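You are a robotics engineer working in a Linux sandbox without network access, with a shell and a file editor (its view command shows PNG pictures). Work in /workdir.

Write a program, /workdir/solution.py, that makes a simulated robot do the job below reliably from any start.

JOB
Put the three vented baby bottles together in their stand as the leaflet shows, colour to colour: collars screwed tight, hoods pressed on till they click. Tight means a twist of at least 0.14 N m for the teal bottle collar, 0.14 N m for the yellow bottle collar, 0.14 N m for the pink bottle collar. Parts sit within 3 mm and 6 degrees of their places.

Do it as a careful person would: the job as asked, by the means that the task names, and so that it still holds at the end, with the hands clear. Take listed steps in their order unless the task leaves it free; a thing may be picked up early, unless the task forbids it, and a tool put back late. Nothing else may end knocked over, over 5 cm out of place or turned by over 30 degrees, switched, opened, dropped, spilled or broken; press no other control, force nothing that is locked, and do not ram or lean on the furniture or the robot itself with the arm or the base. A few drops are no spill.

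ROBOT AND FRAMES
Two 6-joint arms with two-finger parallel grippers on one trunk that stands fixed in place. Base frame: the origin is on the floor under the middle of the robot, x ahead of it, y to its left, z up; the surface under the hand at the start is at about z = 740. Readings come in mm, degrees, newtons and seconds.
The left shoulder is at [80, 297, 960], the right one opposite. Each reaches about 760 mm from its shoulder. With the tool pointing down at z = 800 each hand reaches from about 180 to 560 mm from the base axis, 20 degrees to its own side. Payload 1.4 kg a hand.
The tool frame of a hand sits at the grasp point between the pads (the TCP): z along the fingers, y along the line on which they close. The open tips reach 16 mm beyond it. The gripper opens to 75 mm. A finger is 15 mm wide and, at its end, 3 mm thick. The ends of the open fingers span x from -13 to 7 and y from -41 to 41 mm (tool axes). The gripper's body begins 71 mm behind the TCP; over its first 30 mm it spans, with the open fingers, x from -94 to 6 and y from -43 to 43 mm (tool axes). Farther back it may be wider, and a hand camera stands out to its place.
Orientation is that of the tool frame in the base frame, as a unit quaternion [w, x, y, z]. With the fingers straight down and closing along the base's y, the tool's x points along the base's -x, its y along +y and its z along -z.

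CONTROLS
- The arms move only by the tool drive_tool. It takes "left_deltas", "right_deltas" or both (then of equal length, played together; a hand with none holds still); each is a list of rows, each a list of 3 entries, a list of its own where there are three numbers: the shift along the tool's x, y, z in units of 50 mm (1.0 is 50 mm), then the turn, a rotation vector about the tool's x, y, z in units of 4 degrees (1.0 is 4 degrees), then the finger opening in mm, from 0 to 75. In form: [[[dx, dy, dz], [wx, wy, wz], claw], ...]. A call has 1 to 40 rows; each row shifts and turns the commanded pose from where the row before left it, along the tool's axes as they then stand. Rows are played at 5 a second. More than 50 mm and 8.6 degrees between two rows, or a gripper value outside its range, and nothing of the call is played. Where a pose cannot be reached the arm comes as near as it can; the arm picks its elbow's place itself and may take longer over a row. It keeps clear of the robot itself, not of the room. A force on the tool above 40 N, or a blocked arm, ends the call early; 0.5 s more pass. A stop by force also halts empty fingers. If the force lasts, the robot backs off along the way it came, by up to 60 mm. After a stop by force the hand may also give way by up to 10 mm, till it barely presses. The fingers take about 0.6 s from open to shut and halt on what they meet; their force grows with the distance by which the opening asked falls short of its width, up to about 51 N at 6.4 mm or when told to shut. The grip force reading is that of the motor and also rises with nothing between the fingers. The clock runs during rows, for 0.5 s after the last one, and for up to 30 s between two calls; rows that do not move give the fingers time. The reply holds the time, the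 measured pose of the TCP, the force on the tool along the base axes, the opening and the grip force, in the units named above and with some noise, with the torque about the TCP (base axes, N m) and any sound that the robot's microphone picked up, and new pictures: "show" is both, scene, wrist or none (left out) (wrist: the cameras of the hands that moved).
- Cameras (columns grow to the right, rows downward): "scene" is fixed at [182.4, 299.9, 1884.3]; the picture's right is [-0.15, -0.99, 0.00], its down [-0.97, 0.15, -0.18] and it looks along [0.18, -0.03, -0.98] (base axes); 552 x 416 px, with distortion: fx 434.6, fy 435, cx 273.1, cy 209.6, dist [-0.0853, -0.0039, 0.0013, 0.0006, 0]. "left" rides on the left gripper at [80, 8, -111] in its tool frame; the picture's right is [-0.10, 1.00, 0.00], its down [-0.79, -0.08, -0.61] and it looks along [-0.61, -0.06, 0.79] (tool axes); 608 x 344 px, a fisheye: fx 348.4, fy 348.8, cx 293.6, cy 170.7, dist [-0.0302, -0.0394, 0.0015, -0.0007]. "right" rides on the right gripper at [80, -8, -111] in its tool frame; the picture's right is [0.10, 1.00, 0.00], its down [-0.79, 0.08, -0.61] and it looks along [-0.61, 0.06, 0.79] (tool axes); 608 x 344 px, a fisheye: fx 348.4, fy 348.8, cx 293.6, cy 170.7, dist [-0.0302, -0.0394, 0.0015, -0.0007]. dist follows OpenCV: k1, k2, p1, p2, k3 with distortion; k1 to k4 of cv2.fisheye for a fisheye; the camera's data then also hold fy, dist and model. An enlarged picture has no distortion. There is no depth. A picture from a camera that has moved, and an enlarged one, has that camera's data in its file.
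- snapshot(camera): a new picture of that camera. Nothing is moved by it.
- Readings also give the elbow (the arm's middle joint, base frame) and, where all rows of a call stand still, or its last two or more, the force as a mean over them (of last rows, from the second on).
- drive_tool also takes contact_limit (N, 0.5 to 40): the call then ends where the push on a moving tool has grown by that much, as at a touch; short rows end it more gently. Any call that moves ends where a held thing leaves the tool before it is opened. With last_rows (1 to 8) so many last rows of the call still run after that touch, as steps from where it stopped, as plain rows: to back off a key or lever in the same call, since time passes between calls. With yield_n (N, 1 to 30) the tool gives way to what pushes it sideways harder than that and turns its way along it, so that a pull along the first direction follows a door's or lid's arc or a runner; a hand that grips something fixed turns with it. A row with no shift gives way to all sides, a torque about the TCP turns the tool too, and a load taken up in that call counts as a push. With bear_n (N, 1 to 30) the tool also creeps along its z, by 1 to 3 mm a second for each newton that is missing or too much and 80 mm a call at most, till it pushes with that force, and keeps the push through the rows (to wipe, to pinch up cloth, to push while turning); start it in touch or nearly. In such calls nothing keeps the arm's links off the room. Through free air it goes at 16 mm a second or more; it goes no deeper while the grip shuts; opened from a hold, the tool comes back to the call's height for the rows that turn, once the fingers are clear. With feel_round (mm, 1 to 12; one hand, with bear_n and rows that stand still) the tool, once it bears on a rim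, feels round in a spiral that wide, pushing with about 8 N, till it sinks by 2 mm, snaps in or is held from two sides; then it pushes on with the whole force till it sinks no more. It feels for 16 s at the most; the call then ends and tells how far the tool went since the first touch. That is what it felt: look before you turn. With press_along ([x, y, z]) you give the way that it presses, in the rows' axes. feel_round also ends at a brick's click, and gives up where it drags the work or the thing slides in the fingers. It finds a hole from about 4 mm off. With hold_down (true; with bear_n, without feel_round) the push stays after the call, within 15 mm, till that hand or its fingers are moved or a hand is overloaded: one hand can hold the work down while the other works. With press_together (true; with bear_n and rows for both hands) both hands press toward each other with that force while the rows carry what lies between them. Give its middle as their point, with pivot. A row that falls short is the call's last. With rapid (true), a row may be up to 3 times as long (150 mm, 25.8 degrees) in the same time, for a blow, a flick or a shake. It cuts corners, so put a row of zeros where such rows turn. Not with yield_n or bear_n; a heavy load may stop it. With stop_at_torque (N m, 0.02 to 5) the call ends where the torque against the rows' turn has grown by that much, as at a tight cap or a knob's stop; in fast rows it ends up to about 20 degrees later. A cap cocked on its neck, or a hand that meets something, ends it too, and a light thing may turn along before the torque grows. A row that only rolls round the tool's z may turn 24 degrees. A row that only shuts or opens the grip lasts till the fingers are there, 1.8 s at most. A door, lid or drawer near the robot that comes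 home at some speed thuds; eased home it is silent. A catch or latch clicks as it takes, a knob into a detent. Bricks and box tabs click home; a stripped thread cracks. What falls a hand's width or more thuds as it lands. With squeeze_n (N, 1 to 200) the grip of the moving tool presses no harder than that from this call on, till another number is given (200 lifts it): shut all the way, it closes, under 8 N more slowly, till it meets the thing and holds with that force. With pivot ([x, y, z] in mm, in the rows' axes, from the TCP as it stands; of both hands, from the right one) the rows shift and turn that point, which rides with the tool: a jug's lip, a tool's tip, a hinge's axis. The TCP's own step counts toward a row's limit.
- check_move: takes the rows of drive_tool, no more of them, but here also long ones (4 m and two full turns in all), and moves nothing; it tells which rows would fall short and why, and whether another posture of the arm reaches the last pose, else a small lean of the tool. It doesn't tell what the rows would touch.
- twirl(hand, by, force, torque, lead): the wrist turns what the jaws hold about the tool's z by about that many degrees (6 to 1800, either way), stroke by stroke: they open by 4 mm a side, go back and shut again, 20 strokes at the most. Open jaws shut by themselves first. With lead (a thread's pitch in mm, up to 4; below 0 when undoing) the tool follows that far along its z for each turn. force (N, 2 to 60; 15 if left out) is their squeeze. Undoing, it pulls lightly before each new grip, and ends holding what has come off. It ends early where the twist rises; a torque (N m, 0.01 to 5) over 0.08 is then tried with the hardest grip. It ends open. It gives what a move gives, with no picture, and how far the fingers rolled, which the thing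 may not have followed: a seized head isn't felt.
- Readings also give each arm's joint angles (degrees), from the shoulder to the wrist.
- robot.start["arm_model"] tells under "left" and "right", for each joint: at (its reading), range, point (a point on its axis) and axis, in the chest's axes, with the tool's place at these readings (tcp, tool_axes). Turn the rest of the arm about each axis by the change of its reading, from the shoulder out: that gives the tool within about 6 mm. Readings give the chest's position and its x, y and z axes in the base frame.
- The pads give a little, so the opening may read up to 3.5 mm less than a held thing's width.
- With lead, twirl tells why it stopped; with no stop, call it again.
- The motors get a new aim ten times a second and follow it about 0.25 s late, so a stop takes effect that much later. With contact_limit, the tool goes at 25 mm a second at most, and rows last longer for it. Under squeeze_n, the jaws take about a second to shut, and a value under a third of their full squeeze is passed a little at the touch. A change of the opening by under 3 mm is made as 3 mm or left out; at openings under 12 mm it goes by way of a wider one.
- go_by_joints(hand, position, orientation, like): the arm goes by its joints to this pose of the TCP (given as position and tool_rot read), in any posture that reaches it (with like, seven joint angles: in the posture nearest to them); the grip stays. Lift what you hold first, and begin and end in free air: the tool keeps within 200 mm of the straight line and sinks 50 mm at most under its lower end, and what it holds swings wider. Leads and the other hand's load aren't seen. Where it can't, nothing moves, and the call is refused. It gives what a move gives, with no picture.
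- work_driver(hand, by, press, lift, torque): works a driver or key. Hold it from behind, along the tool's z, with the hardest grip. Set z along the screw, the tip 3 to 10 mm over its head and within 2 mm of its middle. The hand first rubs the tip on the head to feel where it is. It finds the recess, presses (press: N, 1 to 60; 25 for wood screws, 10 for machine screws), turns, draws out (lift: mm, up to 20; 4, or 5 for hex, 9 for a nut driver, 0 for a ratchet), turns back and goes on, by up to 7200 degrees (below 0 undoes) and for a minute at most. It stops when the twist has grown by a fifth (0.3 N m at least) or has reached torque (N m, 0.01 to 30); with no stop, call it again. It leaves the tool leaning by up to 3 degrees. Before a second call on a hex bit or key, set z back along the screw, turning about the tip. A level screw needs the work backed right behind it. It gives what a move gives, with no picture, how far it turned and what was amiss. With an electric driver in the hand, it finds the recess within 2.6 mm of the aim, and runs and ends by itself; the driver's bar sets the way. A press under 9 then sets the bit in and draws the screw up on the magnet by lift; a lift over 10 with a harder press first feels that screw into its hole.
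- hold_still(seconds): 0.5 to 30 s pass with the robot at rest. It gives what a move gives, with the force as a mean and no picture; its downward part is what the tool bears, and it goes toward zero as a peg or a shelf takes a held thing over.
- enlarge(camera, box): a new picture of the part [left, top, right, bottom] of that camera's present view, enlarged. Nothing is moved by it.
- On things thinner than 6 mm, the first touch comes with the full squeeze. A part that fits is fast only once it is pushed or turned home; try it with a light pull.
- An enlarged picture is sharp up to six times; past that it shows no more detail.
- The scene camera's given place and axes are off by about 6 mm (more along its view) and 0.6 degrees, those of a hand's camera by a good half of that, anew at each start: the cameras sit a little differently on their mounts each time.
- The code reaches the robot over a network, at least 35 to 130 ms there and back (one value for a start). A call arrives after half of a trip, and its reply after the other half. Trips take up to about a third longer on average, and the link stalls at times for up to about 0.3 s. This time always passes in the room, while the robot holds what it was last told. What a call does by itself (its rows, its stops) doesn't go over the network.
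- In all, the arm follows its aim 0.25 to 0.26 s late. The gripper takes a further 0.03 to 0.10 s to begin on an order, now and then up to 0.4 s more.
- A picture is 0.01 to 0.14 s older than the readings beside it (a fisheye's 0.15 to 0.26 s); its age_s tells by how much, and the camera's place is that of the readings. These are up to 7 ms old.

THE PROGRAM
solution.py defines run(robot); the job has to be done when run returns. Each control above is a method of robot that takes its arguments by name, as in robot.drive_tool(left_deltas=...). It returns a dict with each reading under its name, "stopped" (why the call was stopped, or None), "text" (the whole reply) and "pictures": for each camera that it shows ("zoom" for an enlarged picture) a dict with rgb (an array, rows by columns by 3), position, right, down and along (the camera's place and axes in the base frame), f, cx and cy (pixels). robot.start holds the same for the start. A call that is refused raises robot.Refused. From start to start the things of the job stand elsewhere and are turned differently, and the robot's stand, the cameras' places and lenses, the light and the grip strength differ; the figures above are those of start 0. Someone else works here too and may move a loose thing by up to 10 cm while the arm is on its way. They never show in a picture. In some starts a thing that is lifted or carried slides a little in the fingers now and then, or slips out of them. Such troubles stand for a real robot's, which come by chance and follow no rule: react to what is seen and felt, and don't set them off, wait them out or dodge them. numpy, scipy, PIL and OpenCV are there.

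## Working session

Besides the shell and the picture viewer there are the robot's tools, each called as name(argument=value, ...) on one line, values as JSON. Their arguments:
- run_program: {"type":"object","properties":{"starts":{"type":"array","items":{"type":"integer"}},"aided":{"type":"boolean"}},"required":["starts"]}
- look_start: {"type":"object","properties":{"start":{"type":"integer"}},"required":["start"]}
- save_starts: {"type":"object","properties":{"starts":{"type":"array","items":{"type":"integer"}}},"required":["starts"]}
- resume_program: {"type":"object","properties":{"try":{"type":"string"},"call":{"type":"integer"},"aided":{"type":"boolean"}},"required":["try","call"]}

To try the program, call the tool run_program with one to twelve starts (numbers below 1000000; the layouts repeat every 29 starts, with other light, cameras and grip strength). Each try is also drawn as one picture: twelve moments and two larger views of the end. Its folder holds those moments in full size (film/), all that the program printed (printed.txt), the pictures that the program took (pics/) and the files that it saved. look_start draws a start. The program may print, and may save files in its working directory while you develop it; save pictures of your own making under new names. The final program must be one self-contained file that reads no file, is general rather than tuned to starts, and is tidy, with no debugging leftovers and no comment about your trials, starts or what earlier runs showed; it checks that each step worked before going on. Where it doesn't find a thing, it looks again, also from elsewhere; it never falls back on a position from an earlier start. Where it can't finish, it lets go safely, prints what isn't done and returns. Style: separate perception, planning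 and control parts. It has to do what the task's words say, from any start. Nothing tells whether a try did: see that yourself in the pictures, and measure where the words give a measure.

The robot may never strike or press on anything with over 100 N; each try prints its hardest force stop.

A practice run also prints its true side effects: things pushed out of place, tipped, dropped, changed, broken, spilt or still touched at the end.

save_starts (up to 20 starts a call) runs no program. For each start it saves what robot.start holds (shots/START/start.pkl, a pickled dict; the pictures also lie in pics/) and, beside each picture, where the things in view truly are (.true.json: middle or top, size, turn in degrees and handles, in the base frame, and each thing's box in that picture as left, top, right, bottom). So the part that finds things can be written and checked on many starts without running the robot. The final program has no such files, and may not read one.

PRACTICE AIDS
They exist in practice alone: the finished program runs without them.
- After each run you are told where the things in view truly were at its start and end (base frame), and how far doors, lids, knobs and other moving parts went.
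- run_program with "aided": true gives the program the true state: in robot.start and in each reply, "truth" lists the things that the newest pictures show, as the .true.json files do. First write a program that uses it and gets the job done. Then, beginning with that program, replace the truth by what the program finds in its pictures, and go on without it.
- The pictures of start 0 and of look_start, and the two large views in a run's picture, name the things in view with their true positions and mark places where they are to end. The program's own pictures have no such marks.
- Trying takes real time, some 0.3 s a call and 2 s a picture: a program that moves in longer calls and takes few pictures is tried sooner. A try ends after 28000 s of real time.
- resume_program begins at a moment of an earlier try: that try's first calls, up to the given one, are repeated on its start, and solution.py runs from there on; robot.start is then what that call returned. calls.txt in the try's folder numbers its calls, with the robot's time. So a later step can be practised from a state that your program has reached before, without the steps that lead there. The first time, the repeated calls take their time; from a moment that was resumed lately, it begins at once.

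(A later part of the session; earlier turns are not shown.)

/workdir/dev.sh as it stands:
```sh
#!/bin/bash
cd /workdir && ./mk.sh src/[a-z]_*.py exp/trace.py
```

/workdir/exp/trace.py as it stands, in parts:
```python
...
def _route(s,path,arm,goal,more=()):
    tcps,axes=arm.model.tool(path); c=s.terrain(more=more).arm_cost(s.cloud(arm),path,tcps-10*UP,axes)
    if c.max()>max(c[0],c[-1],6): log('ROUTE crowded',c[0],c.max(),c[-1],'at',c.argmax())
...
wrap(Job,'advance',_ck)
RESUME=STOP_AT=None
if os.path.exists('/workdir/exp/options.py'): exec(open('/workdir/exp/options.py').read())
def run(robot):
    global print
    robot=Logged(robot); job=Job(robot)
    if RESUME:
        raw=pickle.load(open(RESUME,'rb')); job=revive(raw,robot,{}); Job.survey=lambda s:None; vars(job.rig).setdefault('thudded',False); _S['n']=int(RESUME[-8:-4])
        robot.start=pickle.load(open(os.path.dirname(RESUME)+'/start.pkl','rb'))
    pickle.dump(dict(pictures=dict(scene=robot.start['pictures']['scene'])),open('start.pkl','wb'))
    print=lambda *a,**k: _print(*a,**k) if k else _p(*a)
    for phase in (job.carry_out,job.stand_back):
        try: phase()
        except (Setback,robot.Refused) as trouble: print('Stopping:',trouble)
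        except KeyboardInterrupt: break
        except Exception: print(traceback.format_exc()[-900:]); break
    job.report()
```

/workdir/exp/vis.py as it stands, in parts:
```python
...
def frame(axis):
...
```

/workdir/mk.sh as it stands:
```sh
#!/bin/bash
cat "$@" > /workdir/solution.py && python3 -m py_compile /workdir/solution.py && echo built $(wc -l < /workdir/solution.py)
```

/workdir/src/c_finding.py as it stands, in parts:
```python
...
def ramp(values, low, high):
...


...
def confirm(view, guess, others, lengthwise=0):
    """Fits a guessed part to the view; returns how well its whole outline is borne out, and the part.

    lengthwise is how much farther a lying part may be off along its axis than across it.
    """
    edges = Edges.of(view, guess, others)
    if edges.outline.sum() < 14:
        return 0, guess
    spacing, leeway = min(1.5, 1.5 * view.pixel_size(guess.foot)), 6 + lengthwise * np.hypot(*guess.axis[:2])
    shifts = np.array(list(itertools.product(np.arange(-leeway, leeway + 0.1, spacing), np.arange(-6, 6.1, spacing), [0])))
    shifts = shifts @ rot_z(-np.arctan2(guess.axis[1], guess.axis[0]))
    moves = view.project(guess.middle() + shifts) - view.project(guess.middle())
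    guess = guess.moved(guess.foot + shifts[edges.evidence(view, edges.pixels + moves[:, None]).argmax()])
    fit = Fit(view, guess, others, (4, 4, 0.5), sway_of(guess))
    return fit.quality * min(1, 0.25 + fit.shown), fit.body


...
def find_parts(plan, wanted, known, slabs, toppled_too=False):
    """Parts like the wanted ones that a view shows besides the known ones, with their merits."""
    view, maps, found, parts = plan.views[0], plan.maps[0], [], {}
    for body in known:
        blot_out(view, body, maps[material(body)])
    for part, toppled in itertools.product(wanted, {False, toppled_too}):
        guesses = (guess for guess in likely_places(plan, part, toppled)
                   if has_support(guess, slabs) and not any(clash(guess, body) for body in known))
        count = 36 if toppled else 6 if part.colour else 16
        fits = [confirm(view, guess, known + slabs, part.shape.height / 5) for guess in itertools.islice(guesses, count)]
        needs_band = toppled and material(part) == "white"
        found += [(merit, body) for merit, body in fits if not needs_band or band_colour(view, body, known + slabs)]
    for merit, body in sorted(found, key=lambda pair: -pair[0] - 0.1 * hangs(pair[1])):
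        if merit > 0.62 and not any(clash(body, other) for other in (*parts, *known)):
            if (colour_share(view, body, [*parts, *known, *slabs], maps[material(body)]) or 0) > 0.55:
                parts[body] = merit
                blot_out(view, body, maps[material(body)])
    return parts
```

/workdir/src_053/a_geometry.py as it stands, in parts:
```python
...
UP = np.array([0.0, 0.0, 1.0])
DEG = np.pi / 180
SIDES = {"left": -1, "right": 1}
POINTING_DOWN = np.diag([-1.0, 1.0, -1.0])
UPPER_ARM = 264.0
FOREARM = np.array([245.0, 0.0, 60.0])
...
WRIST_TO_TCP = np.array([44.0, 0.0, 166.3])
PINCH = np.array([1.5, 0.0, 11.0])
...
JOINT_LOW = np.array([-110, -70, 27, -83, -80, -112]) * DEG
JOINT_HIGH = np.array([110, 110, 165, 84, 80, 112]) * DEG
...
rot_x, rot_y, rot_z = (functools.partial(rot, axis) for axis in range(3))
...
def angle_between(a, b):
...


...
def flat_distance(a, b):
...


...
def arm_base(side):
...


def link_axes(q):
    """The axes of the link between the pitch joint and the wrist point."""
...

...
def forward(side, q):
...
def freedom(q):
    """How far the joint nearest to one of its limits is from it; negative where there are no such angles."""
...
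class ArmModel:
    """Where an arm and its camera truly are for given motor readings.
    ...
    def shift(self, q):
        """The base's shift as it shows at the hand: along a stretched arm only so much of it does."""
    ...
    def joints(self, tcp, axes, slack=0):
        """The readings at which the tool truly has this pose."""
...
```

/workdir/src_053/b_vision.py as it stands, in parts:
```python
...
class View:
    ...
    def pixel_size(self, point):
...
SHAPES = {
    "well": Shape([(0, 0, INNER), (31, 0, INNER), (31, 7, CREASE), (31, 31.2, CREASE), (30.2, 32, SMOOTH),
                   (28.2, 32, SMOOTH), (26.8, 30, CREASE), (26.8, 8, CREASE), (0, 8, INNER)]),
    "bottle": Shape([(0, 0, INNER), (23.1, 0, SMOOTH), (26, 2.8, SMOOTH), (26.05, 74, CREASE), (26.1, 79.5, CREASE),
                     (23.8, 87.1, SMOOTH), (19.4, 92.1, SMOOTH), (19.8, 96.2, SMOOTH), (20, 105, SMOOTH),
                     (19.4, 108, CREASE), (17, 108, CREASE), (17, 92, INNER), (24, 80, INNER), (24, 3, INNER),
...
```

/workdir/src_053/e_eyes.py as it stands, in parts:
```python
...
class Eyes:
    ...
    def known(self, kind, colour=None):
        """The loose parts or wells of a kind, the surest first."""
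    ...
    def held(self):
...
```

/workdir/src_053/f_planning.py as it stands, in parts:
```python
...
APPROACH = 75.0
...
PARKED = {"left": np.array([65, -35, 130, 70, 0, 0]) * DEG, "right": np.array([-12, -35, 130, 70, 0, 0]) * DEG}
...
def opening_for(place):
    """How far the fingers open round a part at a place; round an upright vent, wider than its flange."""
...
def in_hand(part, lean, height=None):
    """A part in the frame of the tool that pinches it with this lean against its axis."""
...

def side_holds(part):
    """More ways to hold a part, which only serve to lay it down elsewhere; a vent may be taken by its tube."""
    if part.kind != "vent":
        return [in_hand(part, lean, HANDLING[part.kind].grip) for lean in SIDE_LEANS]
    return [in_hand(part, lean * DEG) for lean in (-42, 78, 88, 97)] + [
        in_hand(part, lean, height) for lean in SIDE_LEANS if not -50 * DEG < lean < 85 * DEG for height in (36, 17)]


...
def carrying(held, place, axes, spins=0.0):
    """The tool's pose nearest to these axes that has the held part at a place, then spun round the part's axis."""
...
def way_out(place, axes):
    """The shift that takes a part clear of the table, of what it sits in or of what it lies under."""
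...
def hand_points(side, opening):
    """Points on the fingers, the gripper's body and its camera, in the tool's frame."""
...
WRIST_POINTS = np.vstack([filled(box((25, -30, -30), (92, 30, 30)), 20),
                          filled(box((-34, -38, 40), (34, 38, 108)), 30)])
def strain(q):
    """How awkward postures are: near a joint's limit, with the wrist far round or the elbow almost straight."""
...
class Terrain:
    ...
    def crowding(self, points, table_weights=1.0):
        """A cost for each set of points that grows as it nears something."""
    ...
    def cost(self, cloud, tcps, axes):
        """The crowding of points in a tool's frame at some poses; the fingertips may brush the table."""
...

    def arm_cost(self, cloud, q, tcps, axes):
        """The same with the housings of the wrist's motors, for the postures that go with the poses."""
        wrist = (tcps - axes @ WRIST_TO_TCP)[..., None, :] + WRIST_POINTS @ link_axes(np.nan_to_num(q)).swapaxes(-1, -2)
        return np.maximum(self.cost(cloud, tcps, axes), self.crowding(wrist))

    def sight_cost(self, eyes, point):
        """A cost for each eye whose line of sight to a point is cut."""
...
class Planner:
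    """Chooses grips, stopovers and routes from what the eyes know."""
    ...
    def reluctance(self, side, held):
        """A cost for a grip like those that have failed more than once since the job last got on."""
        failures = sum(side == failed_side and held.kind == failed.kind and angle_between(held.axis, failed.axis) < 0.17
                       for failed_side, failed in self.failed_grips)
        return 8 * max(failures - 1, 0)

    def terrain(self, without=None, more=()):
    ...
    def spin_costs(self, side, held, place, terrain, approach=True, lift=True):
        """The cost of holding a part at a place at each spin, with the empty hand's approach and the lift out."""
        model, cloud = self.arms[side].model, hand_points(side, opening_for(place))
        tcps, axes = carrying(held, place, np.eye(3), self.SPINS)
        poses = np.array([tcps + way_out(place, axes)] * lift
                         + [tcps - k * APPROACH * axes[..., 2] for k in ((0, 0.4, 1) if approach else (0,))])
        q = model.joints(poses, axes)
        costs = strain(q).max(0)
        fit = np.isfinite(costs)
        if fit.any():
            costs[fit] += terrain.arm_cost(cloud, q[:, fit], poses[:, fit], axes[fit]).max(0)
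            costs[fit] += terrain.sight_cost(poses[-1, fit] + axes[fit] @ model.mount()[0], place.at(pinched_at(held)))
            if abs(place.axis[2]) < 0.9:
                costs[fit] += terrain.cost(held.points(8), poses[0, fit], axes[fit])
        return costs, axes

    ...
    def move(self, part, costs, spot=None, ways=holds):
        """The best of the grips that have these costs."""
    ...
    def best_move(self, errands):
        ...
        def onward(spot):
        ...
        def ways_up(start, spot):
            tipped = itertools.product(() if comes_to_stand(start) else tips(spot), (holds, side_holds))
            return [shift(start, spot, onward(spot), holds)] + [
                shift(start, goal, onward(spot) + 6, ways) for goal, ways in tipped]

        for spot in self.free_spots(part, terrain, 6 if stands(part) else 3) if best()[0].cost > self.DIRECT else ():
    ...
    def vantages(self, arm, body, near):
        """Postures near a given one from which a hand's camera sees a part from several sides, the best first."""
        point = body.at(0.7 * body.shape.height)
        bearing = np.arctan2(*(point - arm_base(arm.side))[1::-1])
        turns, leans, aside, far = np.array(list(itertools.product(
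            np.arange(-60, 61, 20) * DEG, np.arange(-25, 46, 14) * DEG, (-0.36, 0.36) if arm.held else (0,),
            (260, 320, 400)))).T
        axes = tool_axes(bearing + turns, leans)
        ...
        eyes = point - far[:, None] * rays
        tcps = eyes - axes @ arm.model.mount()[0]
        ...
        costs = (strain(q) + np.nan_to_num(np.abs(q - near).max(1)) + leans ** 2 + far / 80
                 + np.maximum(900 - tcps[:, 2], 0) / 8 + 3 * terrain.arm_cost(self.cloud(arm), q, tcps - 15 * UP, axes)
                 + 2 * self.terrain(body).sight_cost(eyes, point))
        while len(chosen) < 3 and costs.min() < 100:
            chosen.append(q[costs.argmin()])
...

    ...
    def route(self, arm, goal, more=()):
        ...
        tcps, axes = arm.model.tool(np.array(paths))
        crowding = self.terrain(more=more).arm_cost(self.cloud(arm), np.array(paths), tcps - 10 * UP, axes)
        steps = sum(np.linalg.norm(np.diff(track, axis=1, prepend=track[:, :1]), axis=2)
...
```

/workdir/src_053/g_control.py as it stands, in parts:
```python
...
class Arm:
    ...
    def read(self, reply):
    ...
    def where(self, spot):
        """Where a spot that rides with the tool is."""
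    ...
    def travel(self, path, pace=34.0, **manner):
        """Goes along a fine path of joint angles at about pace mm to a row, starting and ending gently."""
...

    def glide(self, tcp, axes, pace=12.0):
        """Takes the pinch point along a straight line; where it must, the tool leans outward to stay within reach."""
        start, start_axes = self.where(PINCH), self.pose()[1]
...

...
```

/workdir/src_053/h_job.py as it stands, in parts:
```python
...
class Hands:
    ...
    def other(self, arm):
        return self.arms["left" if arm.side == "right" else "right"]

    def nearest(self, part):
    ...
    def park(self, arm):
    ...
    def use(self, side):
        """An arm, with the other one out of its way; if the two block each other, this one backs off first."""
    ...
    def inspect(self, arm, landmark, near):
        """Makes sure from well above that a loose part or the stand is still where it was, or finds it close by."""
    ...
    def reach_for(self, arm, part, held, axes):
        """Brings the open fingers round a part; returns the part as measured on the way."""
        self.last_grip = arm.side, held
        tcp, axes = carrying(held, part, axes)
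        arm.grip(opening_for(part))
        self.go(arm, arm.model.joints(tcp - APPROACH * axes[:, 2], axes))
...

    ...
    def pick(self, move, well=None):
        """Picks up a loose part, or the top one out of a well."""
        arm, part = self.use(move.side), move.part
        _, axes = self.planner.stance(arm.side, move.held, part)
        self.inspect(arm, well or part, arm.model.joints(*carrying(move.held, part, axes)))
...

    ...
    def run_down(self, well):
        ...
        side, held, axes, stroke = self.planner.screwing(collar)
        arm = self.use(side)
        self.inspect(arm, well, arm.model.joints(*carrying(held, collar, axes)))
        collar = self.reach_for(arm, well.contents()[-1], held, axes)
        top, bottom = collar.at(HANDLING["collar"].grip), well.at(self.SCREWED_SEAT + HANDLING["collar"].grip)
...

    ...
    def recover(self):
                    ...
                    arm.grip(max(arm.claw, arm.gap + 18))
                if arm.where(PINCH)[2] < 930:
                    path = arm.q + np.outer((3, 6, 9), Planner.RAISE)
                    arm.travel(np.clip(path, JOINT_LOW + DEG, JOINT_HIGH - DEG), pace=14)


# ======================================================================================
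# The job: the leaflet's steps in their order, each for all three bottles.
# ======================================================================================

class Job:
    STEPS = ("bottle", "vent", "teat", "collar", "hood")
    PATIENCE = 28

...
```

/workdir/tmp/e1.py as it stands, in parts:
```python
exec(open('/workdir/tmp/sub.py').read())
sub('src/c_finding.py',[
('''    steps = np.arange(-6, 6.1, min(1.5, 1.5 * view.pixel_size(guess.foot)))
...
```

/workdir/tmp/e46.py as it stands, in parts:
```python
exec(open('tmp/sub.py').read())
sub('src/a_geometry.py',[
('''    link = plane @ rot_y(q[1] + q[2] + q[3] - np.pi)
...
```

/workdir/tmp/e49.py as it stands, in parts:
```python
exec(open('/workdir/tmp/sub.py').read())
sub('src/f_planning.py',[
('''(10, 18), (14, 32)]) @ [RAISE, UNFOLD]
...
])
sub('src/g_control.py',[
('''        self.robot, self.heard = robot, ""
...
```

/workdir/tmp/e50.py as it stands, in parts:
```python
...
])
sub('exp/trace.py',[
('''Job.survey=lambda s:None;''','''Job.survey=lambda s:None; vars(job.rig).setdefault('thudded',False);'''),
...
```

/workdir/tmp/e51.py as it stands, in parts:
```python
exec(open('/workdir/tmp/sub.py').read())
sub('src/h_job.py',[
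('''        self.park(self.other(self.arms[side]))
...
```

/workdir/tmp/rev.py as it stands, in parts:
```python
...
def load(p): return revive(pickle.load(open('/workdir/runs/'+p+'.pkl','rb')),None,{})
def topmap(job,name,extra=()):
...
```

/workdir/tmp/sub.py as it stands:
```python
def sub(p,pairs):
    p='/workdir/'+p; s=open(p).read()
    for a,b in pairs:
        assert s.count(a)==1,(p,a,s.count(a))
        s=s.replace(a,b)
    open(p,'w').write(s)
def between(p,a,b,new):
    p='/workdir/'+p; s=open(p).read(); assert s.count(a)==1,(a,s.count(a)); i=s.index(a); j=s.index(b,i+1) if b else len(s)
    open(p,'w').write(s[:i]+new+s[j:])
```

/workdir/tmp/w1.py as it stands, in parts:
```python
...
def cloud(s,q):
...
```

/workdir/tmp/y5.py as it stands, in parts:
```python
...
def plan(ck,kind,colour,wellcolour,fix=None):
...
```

```bash
cd /workdir && grep -nE ">>>|note|FORGOT|SURVEY|DOUBT" runs/053_start21/log.txt | cut -c1-220 | head -60; cat > tmp/w3.py <<'EOF'
exec(open('/workdir/tmp/rev.py').read())
import glob
cks=sorted(glob.glob('/workdir/runs/053_start21/ck*.pkl'))
for c in (cks[0],'/ck0487.pkl','/ck0787.pkl'):
    job=load('053_start21/'+c.split('/')[-1][:-4]); E=job.eyes; P=job.planner
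    print(c[-10:],[(b,b.foot[:2].round(),round(E.merits[b])) for b in E.atlas.bodies],[s.frame[0] for s in E.slabs],P.wall)
    print([m.errors[ArmModel.SHIFT] for m in E.atlas.models.values()])
topmap(job,'tmp/top.png')
EOF
python3 tmp/w3.py
```

```text
1:#30 80s  SURVEY [] missing [] slabs [array([609., 438., 822.]), array([845.4,  87.4, 870. ])] shift [array([ 3.1, -4.4,  0.4]), array([11.1, -8.3,  0.8])]
257:#487 1033s  FORGOT teal collar@[689.9  43.2 740.2] in fetch merit 82.8
258:#487 1033s  >>> Trying again: there is no way to take the teal collar where it seems to be.
262:#492 1053s   note teal collar@[689.7  43.5 740. ] (0.8518134951591492,)
265:#494 1061s  FORGOT teal collar@[689.6  43.  740. ] in fetch merit 1.9
266:#494 1061s  >>> Trying again: there is no way to take the teal collar where it seems to be.
272:#503 1095s   note teal collar@[690.8  43.5 740. ] (0.8473825454711914,)
275:#510 1104s  FORGOT teal collar@[689.7  43.6 740.1] in fetch merit 1.8
276:#510 1104s  >>> Trying again: there is no way to take the teal collar where it seems to be.
280:#514 1124s   note teal collar@[690.4  42.8 740. ] (0.8223260641098022,)
283:#516 1131s  FORGOT teal collar@[690.  43. 740.] in fetch merit 1.8
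284:#516 1131s  >>> Trying again: there is no way to take the teal collar where it seems to be.
290:#525 1165s   note teal collar@[690.5  44.  740. ] (0.9074594974517822,)
293:#532 1174s  FORGOT teal collar@[689.7  43.8 740. ] in fetch merit 1.9
294:#532 1174s  >>> Trying again: there is no way to take the teal collar where it seems to be.
298:#536 1194s   note teal collar@[690.6  42.6 740. ] (0.8779465556144714,)
301:#538 1201s  FORGOT teal collar@[690.2  43.1 740. ] in fetch merit 1.9
302:#538 1201s  >>> Trying again: there is no way to take the teal collar where it seems to be.
308:#547 1235s   note teal collar@[691.2  44.2 740. ] (0.7560914754867554,)
311:#554 1244s  FORGOT teal collar@[689.8  43.8 740. ] in fetch merit 1.8
312:#554 1244s  >>> Trying again: there is no way to take the teal collar where it seems to be.
316:#558 1264s   note teal collar@[690.3  43.  740. ] (0.8567109107971191,)
324:#577 1318s   note teal collar@[431.9 -60.  740. ] (3,)
401:#726 1653s   note teal hood@[624.5  58.3 740.2] (0.7082185745239258,)
403:#726 1653s   FORGOT teal hood@[685.6 133.6 739.8] in reach_for merit 0.5
404:#726 1653s  >>> Trying again: the teal hood is not to be seen in front of the hand.
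415:#755 1725s   note teal hood@[431.6   0.3 740. ] (3,)
431:#787 1789s  FORGOT yellow hood@[ 770.5 -195.9  739.9] in fetch merit 131.0
432:#787 1789s  >>> Trying again: there is no way to take the yellow hood where it seems to be.
436:#791 1806s   note yellow hood@[ 768.1 -195.1  740.3] (1.0,)
439:#795 1820s   FORGOT yellow hood@[ 768.3 -195.1  740.3] in discover merit 1.0
440:#795 1820s   note yellow hood@[ 761.5 -185.   765.6] ax[-15.2  55.2  -1.5] (np.float64(0.834375),)
442:#802 1829s   note yellow hood@[ 770.8 -195.9  740. ] (1.0,)
443:#802 1829s   note yellow hood@[286.2  49.8 766.3] ax[-57.2  -0.3  -3.3] (0.7027258276939392,)
445:#802 1829s   note yellow hood@[537.  177.7 856.5] ax[-9.3 -0.7 56.5] (0.9,)
448:#806 1844s   DOUBT yellow hood@[535.9 178.9 854.6] ax[-9.3 -0.7 56.5]
449:#808 1848s   DOUBT yellow hood@[535.9 178.9 854.6] ax[-9.3 -0.7 56.5]
450:#810 1853s   DOUBT yellow hood@[535.9 178.9 854.6] ax[-9.3 -0.7 56.5]
451:#810 1853s   FORGOT yellow hood@[535.9 178.9 854.6] ax[-9.3 -0.7 56.5] in inspect merit 0.5
452:#810 1853s  >>> Trying again: the yellow hood is not where it was.
455:#812 1856s  FORGOT yellow hood@[ 770.  -197.6  740. ] in fetch merit 3.0
456:#812 1856s  >>> Trying again: there is no way to take the yellow hood where it seems to be.
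459:#814 1869s  FORGOT yellow hood@[ 762.4 -188.2  765.6] ax[-15.2  55.2  -1.5] in fetch merit 1.8
460:#814 1869s  >>> Trying again: there is no way to take the yellow hood where it seems to be.
464:#818 1889s   note yellow hood@[ 769.5 -199.8  740.2] (1.0,)
467:#820 1895s  FORGOT yellow hood@[ 769.3 -197.6  740.2] in fetch merit 2.0
468:#820 1895s  >>> Trying again: there is no way to take the yellow hood where it seems to be.
472:#824 1911s   note yellow hood@[ 769.2 -197.6  740. ] (0.9642857313156128,)
475:#826 1917s  FORGOT yellow hood@[ 769.5 -197.2  740. ] in fetch merit 2.0
476:#826 1917s  >>> Trying again: there is no way to take the yellow hood where it seems to be.
480:#830 1933s   note yellow hood@[ 770.9 -198.2  740.1] (1.0,)
483:#832 1940s  FORGOT yellow hood@[ 771.4 -198.1  740.1] in fetch merit 2.0
484:#832 1940s  >>> Trying again: there is no way to take the yellow hood where it seems to be.
488:#836 1955s   note yellow hood@[ 767.9 -194.9  740.3] (1.0,)
491:#838 1962s  FORGOT yellow hood@[ 769.8 -197.1  740.3] in fetch merit 2.0
492:#838 1962s  >>> Trying again: there is no way to take the yellow hood where it seems to be.
496:#842 1978s   note yellow hood@[ 772.8 -199.   740.2] (1.0,)
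499:#844 1984s  FORGOT yellow hood@[ 773.3 -198.7  740.2] in fetch merit 2.0
500:#844 1984s  >>> Trying again: there is no way to take the yellow hood where it seems to be.
504:#848 2000s   note yellow hood@[ 771.7 -198.2  739.9] (1.0,)
ck0030.pkl [(yellow well, array([543., 176.]), 9), (pink well, array([543.,  95.]), 8), (teal hood, array([688., 132.]), 7), (yellow hood, array([ 774., -200.]), 8), (pink hood, array([626., -78.]), 8), (teal bottle, array([456., 483.]), 9), (vent, array([450., 129.]), 8), (yellow collar, array([ 359., -152.]), 6), (teal well, array([543., 256.]), 9), (pink bottle, array([404., 266.]), 7), (yellow bottle, array([365., 140.]), 6), (pink collar, array([ 454., -168.]), 7), (teal collar, array([692.,  42.]), 8), (teat, array([496., -19.]), 7), (teat, array([502., -98.]), 8), (vent, array([708., 506.]), 7), (teat, array([370.,  39.]), 5), (vent, array([586., 529.]), 6)] [array([609., 438., 822.]), array([609., 438., 743.]), array([616.7, 525.7, 782. ]), array([601.3, 350.3, 782. ]), array([845.4,  87.4, 870. ]), array([848.4,  87.8, 742. ])] -470.0
[array([ 3.1, -4.4,  0.4]), array([11.1, -8.3,  0.8])]
ck0487.pkl [(yellow well, array([541., 177.]), 67), (pink well, array([541.,  97.]), 91), (teal hood, array([686., 133.]), 83), (yellow hood, array([ 770., -197.]), 87), (pink hood, array([624., -76.]), 100), (teal well, array([542., 257.]), 49), (teal collar, array([690.,  43.]), 83)] [array([609., 438., 822.]), array([609., 438., 743.]), array([616.7, 525.7, 782. ]), array([601.3, 350.3, 782. ]), array([845.4,  87.4, 870. ]), array([848.4,  87.8, 742. ])] -470.0
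[array([ 1.7, -3.1,  1.5]), array([11.8, -5.7, -0.7])]
ck0787.pkl [(yellow well, array([541., 178.]), 108), (pink well, array([541.,  98.]), 144), (yellow hood, array([ 771., -196.]), 131), (teal well, array([542., 258.]), 83)] [array([609., 438., 822.]), array([609., 438., 743.]), array([616.7, 525.7, 782. ]), array([601.3, 350.3, 782. ]), array([845.4,  87.4, 870. ]), array([848.4,  87.8, 742. ])] -470.0
[array([ 2.1, -3.1,  1.3]), array([11.9, -5.4, -0.8])]
```

View /workdir/runs/053_start21/pics/000_scene.png

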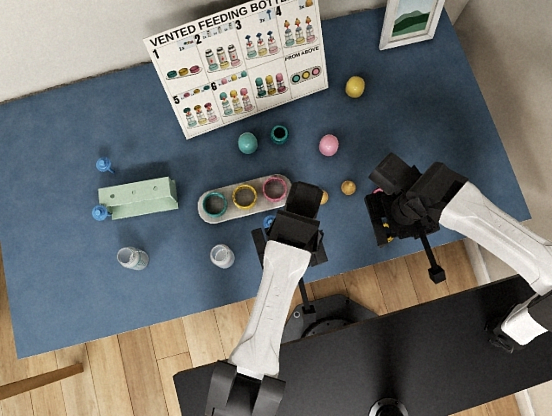

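```bash
cd /workdir && cat > tmp/w4.py <<'EOF'
exec(open('/workdir/tmp/rev.py').read())
def explain(P,side,held,place):
    terrain=P.terrain(place); model,cloud=P.arms[side].model,hand_points(side,opening_for(place))
    tcps,axes=carrying(held,place,np.eye(3),P.SPINS)
    poses=np.array([tcps+way_out(place,axes)]+[tcps-k*APPROACH*axes[...,2] for k in (0,.4,1)])
    q=model.joints(poses,axes); fr=freedom(q).min(0); st=strain(q).max(0)
    hand=terrain.cost(cloud,poses,axes); arm=terrain.arm_cost(cloud,q,poses,axes)
    tot=st+arm.max(0); k=tot.argmin() if np.isfinite(tot).any() else fr.argmax()
    wr=(poses-axes@WRIST_TO_TCP)[1,k]+WRIST_POINTS@link_axes(np.nan_to_num(q[1,k])).T
    pts=poses[1,k]+cloud@axes[k].T
    return 'q %s free %.1f strain %.1f hand %s arm %s lowest body %.0f cam %.0f wrist %.0f'%(q[1,k]/DEG,fr[k]/DEG,st[k],hand[:,k],arm[:,k],pts[cloud[:,2]<-30,2].min()-740,pts[cloud[:,0]>40,2].min()-740,wr[:,2].min()-740)
if __name__=='__main__':
  for ck,kind,col in (('ck0787','hood','yellow'),('ck0487','collar','teal')):
    job=load('053_start21/'+ck); E=job.eyes; P=job.planner; part=E.known(kind,col)[0]
    for side in (['right'] if kind=='hood' else SIDES):
      for lean in (34,40,45,49,52,55,58,61,64,70,78):
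        print(kind,side,lean,explain(P,side,in_hand(part,lean*DEG),part))
EOF
python3 tmp/w4.py
```

```text
hood right 34 q [nan nan nan nan nan nan] free -57.3 strain inf hand [0.2 0.2 0.2 0. ] arm [0.2 0.2 0.2 0. ] lowest body 47 cam 63 wrist 78
hood right 40 q [nan nan nan nan nan nan] free -57.3 strain inf hand [0.2 0.2 0.  0. ] arm [0.2 0.2 0.  0. ] lowest body 44 cam 49 wrist 71
hood right 45 q [nan nan nan nan nan nan] free -57.3 strain inf hand [0.  0.2 0.  0. ] arm [0.  0.2 0.  0. ] lowest body 36 cam 36 wrist 64
hood right 49 q [nan nan nan nan nan nan] free -57.3 strain inf hand [0. 0. 0. 0.] arm [0. 0. 0. 0.] lowest body 26 cam 26 wrist 58
hood right 52 q [nan nan nan nan nan nan] free -57.3 strain inf hand [0.  0.2 0.  0. ] arm [0.  0.2 0.  0. ] lowest body 19 cam 19 wrist 52
hood right 55 q [10.7  nan  nan  nan  nan  4.2] free -57.3 strain inf hand [0.  2.2 0.  0. ] arm [0.  2.2 0.  0. ] lowest body 10 cam 10 wrist 46
hood right 58 q [ 9.6 81.  39.8 -0.4  3.6 -0.2] free 12.8 strain 3.7 hand [ 0.  50.   0.2  0. ] arm [ 0.  50.   0.2  0. ] lowest body 1 cam 1 wrist 139
hood right 61 q [ 9.6 77.9 48.7 -9.2  3.8 -0.3] free 21.7 strain 1.0 hand [  0.8 300.    6.    0. ] arm [  0.8 300.    6.    0. ] lowest body -8 cam -8 wrist 129
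hood right 64 q [  8.2  76.8  53.9 -16.2  -2.8  -3.7] free 26.9 strain 0.3 hand [  6.  300.  300.    0.2] arm [  6.  300.  300.    0.2] lowest body -17 cam -17 wrist 119
hood right 70 q [  8.1  76.3  60.7 -28.7  -3.   -3.4] free 33.7 strain 0.1 hand [300. 300. 300. 300.] arm [300. 300. 300. 300.] lowest body -34 cam -34 wrist 99
hood right 78 q [  8.   78.2  65.6 -43.4  -3.2  -2.9] free 23.8 strain 0.1 hand [300. 300. 300. 300.] arm [300. 300. 300. 300.] lowest body -56 cam -56 wrist 70
collar left 34 q [nan nan nan nan nan nan] free -57.3 strain inf hand [6.  6.  6.  0.2] arm [ 6.  6.  6. 16.] lowest body 44 cam 60 wrist 75
collar left 40 q [nan nan nan nan nan nan] free -57.3 strain inf hand [6.  6.  2.2 0.8] arm [ 16.    6.  300.    0.8] lowest body 41 cam 45 wrist 68
collar left 45 q [-21.6  82.8  28.2  23.6   3.5   4.4] free 1.2 strain inf hand [300. 300. 300.   6.] arm [300. 300. 300.   6.] lowest body 33 cam 33 wrist 166
collar left 49 q [-21.6  76.2  44.2  10.1   3.6   4.3] free 17.2 strain 2.1 hand [300. 300. 300. 300.] arm [300. 300. 300. 300.] lowest body 23 cam 23 wrist 162
collar left 52 q [-21.5  73.6  51.6   2.3   3.7   4.2] free 24.6 strain 0.5 hand [300. 300. 300. 300.] arm [300. 300. 300. 300.] lowest body 16 cam 16 wrist 154
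collar left 55 q [-22.8  72.   57.3  -4.7  -2.2  -0.1] free 30.3 strain 0.1 hand [300. 300. 300. 300.] arm [300. 300. 300. 300.] lowest body 7 cam 7 wrist 146
collar left 58 q [-22.8  70.9  62.1 -11.4  -2.4   0.1] free 35.1 strain 0.1 hand [300. 300. 300. 300.] arm [300. 300. 300. 300.] lowest body -2 cam -2 wrist 136
collar left 61 q [-22.9  70.2  66.2 -17.8  -2.7   0.3] free 39.2 strain 0.0 hand [300. 300. 300. 300.] arm [300. 300. 300. 300.] lowest body -11 cam -11 wrist 127
collar left 64 q [-23.   70.   69.5 -24.   -2.9   0.5] free 40.0 strain 0.0 hand [300. 300. 300. 300.] arm [300. 300. 300. 300.] lowest body -20 cam -20 wrist 117
collar left 70 q [-23.1  70.7  74.5 -35.7  -3.2   0.9] free 35.2 strain 0.1 hand [300. 300. 300. 300.] arm [300. 300. 300. 300.] lowest body -37 cam -37 wrist 97
collar left 78 q [-23.3  73.5  78.1 -50.1  -3.6   1.5] free 18.6 strain 0.2 hand [300. 300. 300. 300.] arm [300. 300. 300. 300.] lowest body -60 cam -60 wrist 68
collar right 34 q [nan nan nan nan nan nan] free -57.3 strain inf hand [0.2 0.2 0.2 0. ] arm [ 0.2  0.8  0.8 16. ] lowest body 44 cam 60 wrist 75
collar right 40 q [nan nan nan nan nan nan] free -57.3 strain inf hand [0.2 0.2 0.2 0.8] arm [ 16.    2.2 300.   50. ] lowest body 41 cam 45 wrist 68
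collar right 45 q [nan nan nan nan nan nan] free -57.3 strain inf hand [0.2 0.2 0.2 6. ] arm [300. 300. 300.   6.] lowest body 33 cam 33 wrist 61
collar right 49 q [nan nan nan nan nan nan] free -57.3 strain inf hand [  0.2   0.8   0.2 300. ] arm [300. 300. 300. 300.] lowest body 23 cam 23 wrist 55
collar right 52 q [nan nan nan nan nan nan] free -57.3 strain inf hand [  0.2   2.2   2.2 300. ] arm [300. 300. 300. 300.] lowest body 16 cam 16 wrist 49
collar right 55 q [29.2 91.5 17.  14.9 -0.1 -2.6] free -10.0 strain inf hand [0.  6.  0.2 0.2] arm [0.  6.  0.2 0.2] lowest body 7 cam 7 wrist 145
collar right 58 q [29.2 81.2 40.4 -1.3 -0.1 -2.6] free 13.4 strain 3.5 hand [  0.2 300.    0.8   0.2] arm [  0.2 300.    0.8   0.2] lowest body -2 cam -2 wrist 135
collar right 61 q [29.2 79.2 47.1 -8.9 -0.1 -2.5] free 20.1 strain 1.3 hand [  0.8 300.   16.    0.2] arm [  0.8 300.   16.    0.2] lowest body -11 cam -11 wrist 126
collar right 64 q [ 29.2  78.1  52.1 -15.9  -0.1  -2.5] free 25.1 strain 0.4 hand [ 16.  300.  300.    0.8] arm [ 16.  300.  300.    0.8] lowest body -20 cam -20 wrist 116
collar right 70 q [ 29.2  77.5  59.2 -28.4  -0.1  -2.4] free 32.2 strain 0.1 hand [300. 300. 300. 300.] arm [300. 300. 300. 300.] lowest body -37 cam -37 wrist 96
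collar right 78 q [ 29.2  79.3  64.1 -43.1  -0.1  -2.3] free 23.7 strain 0.1 hand [300. 300. 300. 300.] arm [300. 300. 300. 300.] lowest body -60 cam -60 wrist 67
```

```bash
cd /workdir && cat > tmp/w5.py <<'EOF'
exec(open('/workdir/tmp/rev.py').read())
import glob
L={}
for d in sorted(glob.glob('/workdir/runs/0[3-5]*_start*')):
    c=sorted(glob.glob(d+'/ck*.pkl'))
    if c and int(c[0][-8:-4])<45: L[int(d.split('start')[1])%29]=c[0][len('/workdir/runs/'):-4]
print(sorted(L)); pickle.dump(L,open('/workdir/tmp/layouts.pkl','wb'))
rows=[]
for k,c in sorted(L.items()):
    try: job=load(c)
    except Exception as e: print(k,e); continue
    for b in job.eyes.atlas.bodies:
        rows.append((min(flat_distance(b.foot,arm_base(s)) for s in SIDES),k,b.kind,b.foot[:2].round()))
for kind in SHAPES:
    r=sorted([x for x in rows if x[2]==kind],key=lambda x:-x[0]); print(kind,[(round(x[0]),x[1],*x[3].astype(int).tolist()) for x in r[:7]],'nearest',[(round(x[0]),x[1],*x[3].astype(int).tolist()) for x in r[-3:]])
EOF
python3 tmp/w5.py
```

```text
[0, 1, 2, 3, 4, 5, 6, 7, 8, 9, 10, 11, 12, 13, 14, 15, 16, 17, 18, 19, 20, 21, 22, 23, 24, 25, 26, 27]
well [(603, 11, 595, 20), (600, 18, 622, 89), (583, 19, 565, -8), (572, 16, 549, -2), (568, 18, 613, 168), (563, 11, 586, 100), (554, 9, 586, 125)] nearest [(277, 22, 327, 228), (269, 17, 328, 278), (241, 26, 245, 145)]
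bottle [(675, 19, 676, -25), (652, 5, 700, 424), (646, 19, 704, 357), (632, 7, 635, 562), (593, 16, 653, 302), (584, 14, 614, 484), (573, 17, 632, 261)] nearest [(214, 26, 250, 399), (193, 15, 251, 331), (183, 4, 240, 336)]
vent [(685, 24, 732, 433), (680, 21, 708, 506), (670, 0, 632, 649), (648, 17, 652, 564), (647, 3, 664, 531), (634, 3, 621, 596), (621, 25, 649, 499)] nearest [(192, 16, 232, 216), (189, 23, 218, 195), (182, 27, 237, 254)]
teat [(702, 6, 751, -179), (648, 2, 668, 76), (616, 5, 669, -207), (602, 8, 601, -35), (590, 5, 615, -99), (585, 25, 600, -75), (583, 20, 609, -103)] nearest [(234, 22, 294, -289), (219, 16, 277, -268), (199, 23, 235, -204)]
collar [(688, 18, 737, -175), (683, 21, 692, 42), (625, 3, 672, -171), (616, 3, 652, 128), (615, 25, 636, 83), (614, 6, 651, -133), (601, 2, 630, -107)] nearest [(231, 23, 289, -328), (225, 4, 248, 177), (195, 14, 254, -318)]
capped [] nearest []
hood [(721, 21, 774, -200), (654, 0, 649, 14), (650, 21, 688, 132), (645, 18, 645, -28), (644, 17, 633, -5), (637, 10, 694, -240), (628, 24, 688, -288)] nearest [(210, 16, 263, -353), (204, 12, 228, -184), (198, 26, 251, -248)]
```

```bash
cd /workdir && grep -n "lengthwise" src/c_finding.py | head -3; grep -n "high_holds\|OTHER_SIDE" src/*.py | head; cat > tmp/e2.py <<'EOF'
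exec(open('/workdir/tmp/sub.py').read())
sub('src/c_finding.py',[
('''    spacing, leeway = min(1.5, 1.5 * view.pixel_size(guess.foot)), 6 + lengthwise * np.hypot(*guess.axis[:2])
    shifts = np.array(list(itertools.product(np.arange(-leeway, leeway + 0.1, spacing), np.arange(-6, 6.1, spacing), [0])))
    shifts = shifts @ rot_z(-np.arctan2(guess.axis[1], guess.axis[0]))
''','''    along, across = (np.arange(-leeway, leeway + 0.1, min(1.5, 1.5 * view.pixel_size(guess.foot)))
                     for leeway in (6 + lengthwise * np.hypot(*guess.axis[:2]), 6))
    shifts = np.array(list(itertools.product(along, across, [0]))) @ rot_z(-np.arctan2(guess.axis[1], guess.axis[0]))
'''),
('''        count = 36 if toppled else 6 if part.colour else 16
        fits = [confirm(view, guess, known + slabs, part.shape.height / 5) for guess in itertools.islice(guesses, count)]
''','''        guesses = itertools.islice(guesses, 36 if toppled else 6 if part.colour else 16)
        fits = [confirm(view, guess, known + slabs, part.shape.height / 5) for guess in guesses]
'''),
])
sub('src/a_geometry.py',[
('''SIDES = {"left": -1, "right": 1}
''','''SIDES = {"left": -1, "right": 1}
OTHER_SIDE = {"left": "right", "right": "left"}
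''')])
sub('src/f_planning.py',[
('''def side_holds(part):
''','''def flat_holds(part):
    """Ways to fetch a part from afar: a squat one is pinched high up, so that the hand can lie flatter."""
    height = {"teat": 17, "collar": 17.5, "hood": 26}.get(part.kind)
    return [in_hand(part, lean * DEG, height) for lean in np.arange(53.5, 63, 1.5)]


def side_holds(part):
'''),
('''            return [shift(start, spot, onward(spot), holds)] + [
                shift(start, goal, onward(spot) + 6, ways) for goal, ways in tipped]
''','''            return [shift(start, spot, onward(spot), ways) for ways in (holds, flat_holds)] + [
                shift(start, goal, onward(spot) + 6, ways) for goal, ways in tipped]
'''),
('''    def arm_cost(self, cloud, q, tcps, axes):
        """The same with the housings of the wrist's motors, for the postures that go with the poses."""
        wrist = (tcps - axes @ WRIST_TO_TCP)[..., None, :] + WRIST_POINTS @ link_axes(np.nan_to_num(q)).swapaxes(-1, -2)
        return np.maximum(self.cost(cloud, tcps, axes), self.crowding(wrist))
''','''    def arm_cost(self, side, cloud, q, tcps, axes):
        """The same with the housings of the wrist's motors and the other hand in its parking place."""
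        wrists = tcps - axes @ WRIST_TO_TCP
        housings = wrists[..., None, :] + WRIST_POINTS @ link_axes(np.nan_to_num(q)).swapaxes(-1, -2)
        other_hand = forward(OTHER_SIDE[side], PARKED[OTHER_SIDE[side]])[0]
        apart = np.linalg.norm((np.array([tcps, wrists]) - other_hand)[..., :2], axis=-1).min(0)
        return np.maximum(self.cost(cloud, tcps, axes), self.crowding(housings)) + 300 * ramp(-apart, -250, -150) ** 2
'''),
('terrain.arm_cost(cloud, q[:, fit]','terrain.arm_cost(side, cloud, q[:, fit]'),
('''                 + np.maximum(900 - tcps[:, 2], 0) / 8 + 3 * terrain.arm_cost(self.cloud(arm), q, tcps - 15 * UP, axes)
                 + 2 * self.terrain(body).sight_cost(eyes, point))
''','''                 + np.maximum(900 - tcps[:, 2], 0) / 8 + 2 * self.terrain(body).sight_cost(eyes, point)
                 + 3 * terrain.arm_cost(arm.side, self.cloud(arm), q, tcps - 15 * UP, axes))
'''),
('arm_cost(self.cloud(arm), np.array(paths)','arm_cost(arm.side, self.cloud(arm), np.array(paths)'),
('''        """A cost for a grip like those that have failed more than once since the job last got on."""
        failures = sum(side == failed_side and held.kind == failed.kind and angle_between(held.axis, failed.axis) < 0.17
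                       for failed_side, failed in self.failed_grips)
        return 8 * max(failures - 1, 0)
''','''        """A cost for an arm, and more so for a grip, that has failed several times since the job last got on."""
        alike = [angle_between(held.axis, failed.axis) < 10 * DEG
                 for failed_side, failed in self.failed_grips if (failed_side, failed.kind) == (side, held.kind)]
        return 8 * max(sum(alike) - 1, 0) + 4 * max(len(alike) - 3, 0)
'''),
])
sub('src/h_job.py',[
('''        return self.arms["left" if arm.side == "right" else "right"]
''','''        return self.arms[OTHER_SIDE[arm.side]]
'''),
('''        arm, part = self.use(move.side), move.part
''','''        self.last_grip = move.side, move.held
        arm, part = self.use(move.side), move.part
'''),
('''        self.last_grip = arm.side, held
        tcp, axes = carrying(held, part, axes)
''','''        tcp, axes = carrying(held, part, axes)
'''),
('''        arm = self.use(side)
        self.inspect(arm, well, arm.model.joints(*carrying(held, collar, axes)))
''','''        self.last_grip = side, held
        arm = self.use(side)
        self.inspect(arm, well, arm.model.joints(*carrying(held, collar, axes)))
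'''),
('''                if arm.where(PINCH)[2] < 930:
                    path = arm.q + np.outer((3, 6, 9), Planner.RAISE)
                    arm.travel(np.clip(path, JOINT_LOW + DEG, JOINT_HIGH - DEG), pace=14)
''','''                if arm.where(PINCH)[2] < 930:
                    self.get_clear(arm)

    def get_clear(self, arm):
        """Raises a hand; if it can't rise, the other arm makes room and this one goes back to its place."""
        try:
            arm.rise(9 * Planner.RAISE)
        except Setback:
            self.other(arm).rise(12 * Planner.RAISE + 12 * Planner.UNFOLD)
            arm.rise(9 * Planner.RAISE)
            self.park(arm)
'''),
])
sub('src/g_control.py',[
('''    def glide(self, tcp, axes, pace=12.0):
''','''    def rise(self, turns):
        """Turns the joints slowly by these angles, as far as their limits allow."""
        self.travel(np.clip(np.linspace(self.q, self.q + turns, 4)[1:], JOINT_LOW + DEG, JOINT_HIGH - DEG), pace=14)

    def glide(self, tcp, axes, pace=12.0):
''')])
sub('exp/trace.py',[('arm_cost(s.cloud(arm),path','arm_cost(arm.side,s.cloud(arm),path')])
EOF
python3 tmp/e2.py && cat > tmp/w6.py <<'EOF'
exec(open('/workdir/tmp/y5.py').read().split("print(len(WRIST")[0])
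plan('053_start26/ck0618','hood','teal','teal')
plan('053_start21/ck0787','hood','yellow','yellow')
plan('053_start21/ck0487','collar','teal','teal')
for dx in (-12,-6,6,12,18,24):
    def fix(E,p): p.foot=p.foot+[dx,0,0]
    print(dx,end=' '); plan('053_start21/ck0787','hood','yellow','yellow',fix)
for dx in (-12,-6,6,12,18,24):
    def fix(E,p): p.foot=p.foot+[dx,0,0]
    print(dx,end=' '); plan('053_start21/ck0487','collar','teal','teal',fix)
q=PARKED['right']; print(forward('right',q)[0],forward('right',np.clip(q+12*Planner.RAISE+12*Planner.UNFOLD,JOINT_LOW+DEG,JOINT_HIGH-DEG))[0])
EOF
python3 tmp/w6.py
```

```text
221:def confirm(view, guess, others, lengthwise=0):
224:    lengthwise is how much farther a lying part may be off along its axis than across it.
229:    spacing, leeway = min(1.5, 1.5 * view.pixel_size(guess.foot)), 6 + lengthwise * np.hypot(*guess.axis[:2])
053_start26/ck0618 cost 2.5 right teal hood@[ 251.3 -248.   740.1] lean 28 spot None 0.4s
053_start21/ck0787 cost 17.3 right yellow hood@[ 770.5 -195.9  739.9] lean 58 spot (array([430.,   0., 740.]), array([0., 0., 1.])) 1.9s
053_start21/ck0487 cost 22.8 right teal collar@[689.9  43.2 740.2] lean 56 spot (array([430.,   0., 740.]), array([0., 0., 1.])) 1.9s
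-12 053_start21/ck0787 cost 13.7 right yellow hood@[ 758.5 -195.9  739.9] lean 56 spot (array([430.,   0., 740.]), array([0., 0., 1.])) 1.9s
-6 053_start21/ck0787 cost 15.2 right yellow hood@[ 764.5 -195.9  739.9] lean 58 spot (array([430.,   0., 740.]), array([0., 0., 1.])) 1.7s
6 053_start21/ck0787 cost 21.2 right yellow hood@[ 776.5 -195.9  739.9] lean 60 spot (array([430.,   0., 740.]), array([0., 0., 1.])) 1.7s
12 053_start21/ck0787 cost 50.7 right yellow hood@[ 782.5 -195.9  739.9] lean 61 spot (array([430.,   0., 740.]), array([0., 0., 1.])) 1.9s
18 053_start21/ck0787 cost 345.1 right yellow hood@[ 788.5 -195.9  739.9] lean 64 spot None 10.4s
24 053_start21/ck0787 cost 354.2 right yellow hood@[ 794.5 -195.9  739.9] lean 78 spot (array([385.9, -75.9, 765.8]), array([-0.7,  0.7, -0. ])) 9.8s
-12 053_start21/ck0487 cost 16.0 right teal collar@[677.9  43.2 740.2] lean 55 spot (array([430.,   0., 740.]), array([0., 0., 1.])) 2.1s
-6 053_start21/ck0487 cost 19.0 right teal collar@[683.9  43.2 740.2] lean 55 spot (array([430.,   0., 740.]), array([0., 0., 1.])) 2.2s
6 053_start21/ck0487 cost 47.1 left teal collar@[695.9  43.2 740.2] lean 55 spot (array([430.,   0., 740.]), array([0., 0., 1.])) 2.0s
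12 053_start21/ck0487 cost 57.3 left teal collar@[701.9  43.2 740.2] lean 58 spot (array([430.,   0., 740.]), array([0., 0., 1.])) 1.9s
18 053_start21/ck0487 cost 43.7 left teal collar@[707.9  43.2 740.2] lean 56 spot (array([430.,   0., 740.]), array([0., 0., 1.])) 1.8s
24 053_start21/ck0487 cost 64.3 left teal collar@[713.9  43.2 740.2] lean 58 spot (array([430.,   0., 740.]), array([0., 0., 1.])) 1.8s
[ 194.6 -328.6  971.2] [ 162.5 -321.8 1041.3]
```

```bash
cd /workdir && python3 - <<'EOF'
exec(open('/workdir/tmp/sub.py').read())
sub('exp/trace.py',[('RESUME=STOP_AT=None','RESUME=STOP_AT=RESUMES=None'),
('''    global print
''','''    global print,RESUME
    if RESUMES: RESUME='/workdir/runs/%s.pkl'%RESUMES[min(RESUMES,key=lambda t:abs(t-robot.start['clock']))]
''')])
EOF
cat > exp/options.py <<'EOF'
RESUMES={1373:'053_start26/ck0630',1207:'053_start25/ck0573',1033:'053_start21/ck0487'}
EOF
./dev.sh; grep -E "^(630|573|487) " runs/053_start2{6,5,1}/calls.txt; awk 'length>120{print FILENAME": "FNR}' src/*.py
```

```text
built 2556
runs/053_start26/calls.txt:487 1048.7 s drive_tool
runs/053_start26/calls.txt:573 1251.2 s drive_tool
runs/053_start26/calls.txt:630 1373.2 s drive_tool
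runs/053_start25/calls.txt:487 1015.9 s drive_tool
runs/053_start25/calls.txt:573 1207.0 s drive_tool
runs/053_start25/calls.txt:630 1373.2 s drive_tool
runs/053_start21/calls.txt:487 1033.3 s snapshot
runs/053_start21/calls.txt:573 1311.0 s drive_tool
runs/053_start21/calls.txt:630 1434.6 s drive_tool
```

resume_program(try="053_start26", call=630, aided=true)

```text
start 26: the program ran to its end; ended at 1594 s after 108 calls; force stops 0; side effects: none; picture: runs/054_start26/film.png
truly, at the start (base frame, mm): bottle stand middle [329.0, 124.0, 756.0], turned 173.0 degrees; teal vented bottle middle [255.0, 389.0, 794.0], turned -132.0 degrees; vent tube middle [563.0, 457.0, 783.0], turned 161.0 degrees; latex teat middle [250.0, -129.0, 760.0], turned -89.0 degrees; yellow vented bottle middle [250.0, 523.0, 794.0], turned 159.0 degrees; vent tube middle [516.0, 298.0, 783.0], turned -4.0 degrees; latex teat middle [271.0, 8.0, 760.0], turned -64.0 degrees; pink vented bottle middle [348.0, 254.0, 794.0], turned -49.0 degrees; vent tube middle [440.0, 231.0, 783.0], turned -161.0 degrees; latex teat middle [519.0, 75.0, 760.0], turned 15.0 degrees; teal bottle collar middle [453.0, -55.0, 750.0], turned -150.0 degrees; teal teat hood middle [257.0, -258.0, 762.0], turned -94.0 degrees; yellow bottle collar middle [383.0, -247.0, 750.0], turned 27.0 degrees; yellow teat hood middle [477.0, -316.0, 762.0], turned 85.0 degrees; pink bottle collar middle [560.0, -158.0, 750.0], turned -50.0 degrees; pink teat hood middle [540.0, 159.0, 762.0], turned -13.0 degrees
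truly, at the end (base frame, mm): bottle stand middle [329.0, 124.0, 756.0], turned 173.0 degrees; teal vented bottle middle [408.0, 113.0, 802.0], turned 175.0 degrees; vent tube middle [250.0, 134.0, 827.0], turned 32.0 degrees; yellow vented bottle middle [329.0, 124.0, 802.0], turned 54.0 degrees; vent tube middle [329.0, 124.0, 827.0], turned -74.0 degrees; pink vented bottle middle [249.0, 134.0, 802.0], turned -103.0 degrees; vent tube middle [408.0, 113.0, 827.0], turned 116.0 degrees; teal bottle collar middle [408.0, 113.0, 855.0], turned -20.0 degrees; teal teat hood middle [408.0, 113.0, 881.0], turned -139.0 degrees; yellow bottle collar middle [329.0, 124.0, 855.0], turned 160.0 degrees; yellow teat hood middle [329.0, 124.0, 881.0], turned 149.0 degrees; pink bottle collar middle [249.0, 134.0, 855.0], turned 121.0 degrees; pink teat hood middle [249.0, 134.0, 881.0], turned -25.0 degrees; vent drying holder middle [470.0, 420.0, 781.0], turned -90.0 degrees
Trying again: the teal hood is not where it was.
All three bottles are put together.
```

resume_program(try="053_start25", call=573, aided=true)

```text
start 25: the program ran to its end; ended at 1581 s after 180 calls; force stops 0; side effects: none; picture: runs/055_start25/film.png
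truly, at the start (base frame, mm): bottle stand middle [482.0, 200.0, 756.0], turned -93.0 degrees; teal vented bottle middle [349.0, 218.0, 794.0], turned -155.0 degrees; vent tube middle [624.0, 228.0, 783.0], turned -140.0 degrees; latex teat middle [402.0, -234.0, 760.0], turned 85.0 degrees; yellow vented bottle middle [324.0, 320.0, 794.0], turned 88.0 degrees; vent tube middle [642.0, 510.0, 783.0], turned -25.0 degrees; latex teat middle [596.0, -65.0, 760.0], turned -47.0 degrees; pink vented bottle middle [328.0, 527.0, 794.0], turned 50.0 degrees; vent tube middle [506.0, 489.0, 783.0], turned 48.0 degrees; latex teat middle [340.0, 120.0, 760.0], turned 119.0 degrees; teal bottle collar middle [631.0, 94.0, 750.0], turned -37.0 degrees; teal teat hood middle [579.0, 5.0, 762.0], turned 94.0 degrees; yellow bottle collar middle [314.0, -92.0, 750.0], turned -122.0 degrees; yellow teat hood middle [629.0, -209.0, 762.0], turned 178.0 degrees; pink bottle collar middle [411.0, -39.0, 750.0], turned 80.0 degrees; pink teat hood middle [500.0, -48.0, 762.0], turned 41.0 degrees
truly, at the end (base frame, mm): bottle stand middle [482.0, 199.0, 756.0], turned -93.0 degrees; teal vented bottle middle [486.0, 280.0, 802.0], turned 78.0 degrees; vent tube middle [483.0, 200.0, 827.0], turned 141.0 degrees; yellow vented bottle middle [483.0, 199.0, 802.0], turned -39.0 degrees; vent tube middle [478.0, 120.0, 827.0], turned -109.0 degrees; pink vented bottle middle [477.0, 119.0, 802.0], turned -109.0 degrees; vent tube middle [487.0, 280.0, 827.0], turned -102.0 degrees; teal bottle collar middle [486.0, 280.0, 855.0], turned 30.0 degrees; teal teat hood middle [486.0, 280.0, 881.0], turned 98.0 degrees; yellow bottle collar middle [483.0, 199.0, 855.0], turned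 35.0 degrees; yellow teat hood middle [483.0, 199.0, 881.0], turned -172.0 degrees; pink bottle collar middle [477.0, 119.0, 854.0], turned 174.0 degrees; pink teat hood middle [477.0, 119.0, 881.0], turned 55.0 degrees
All three bottles are put together.
```

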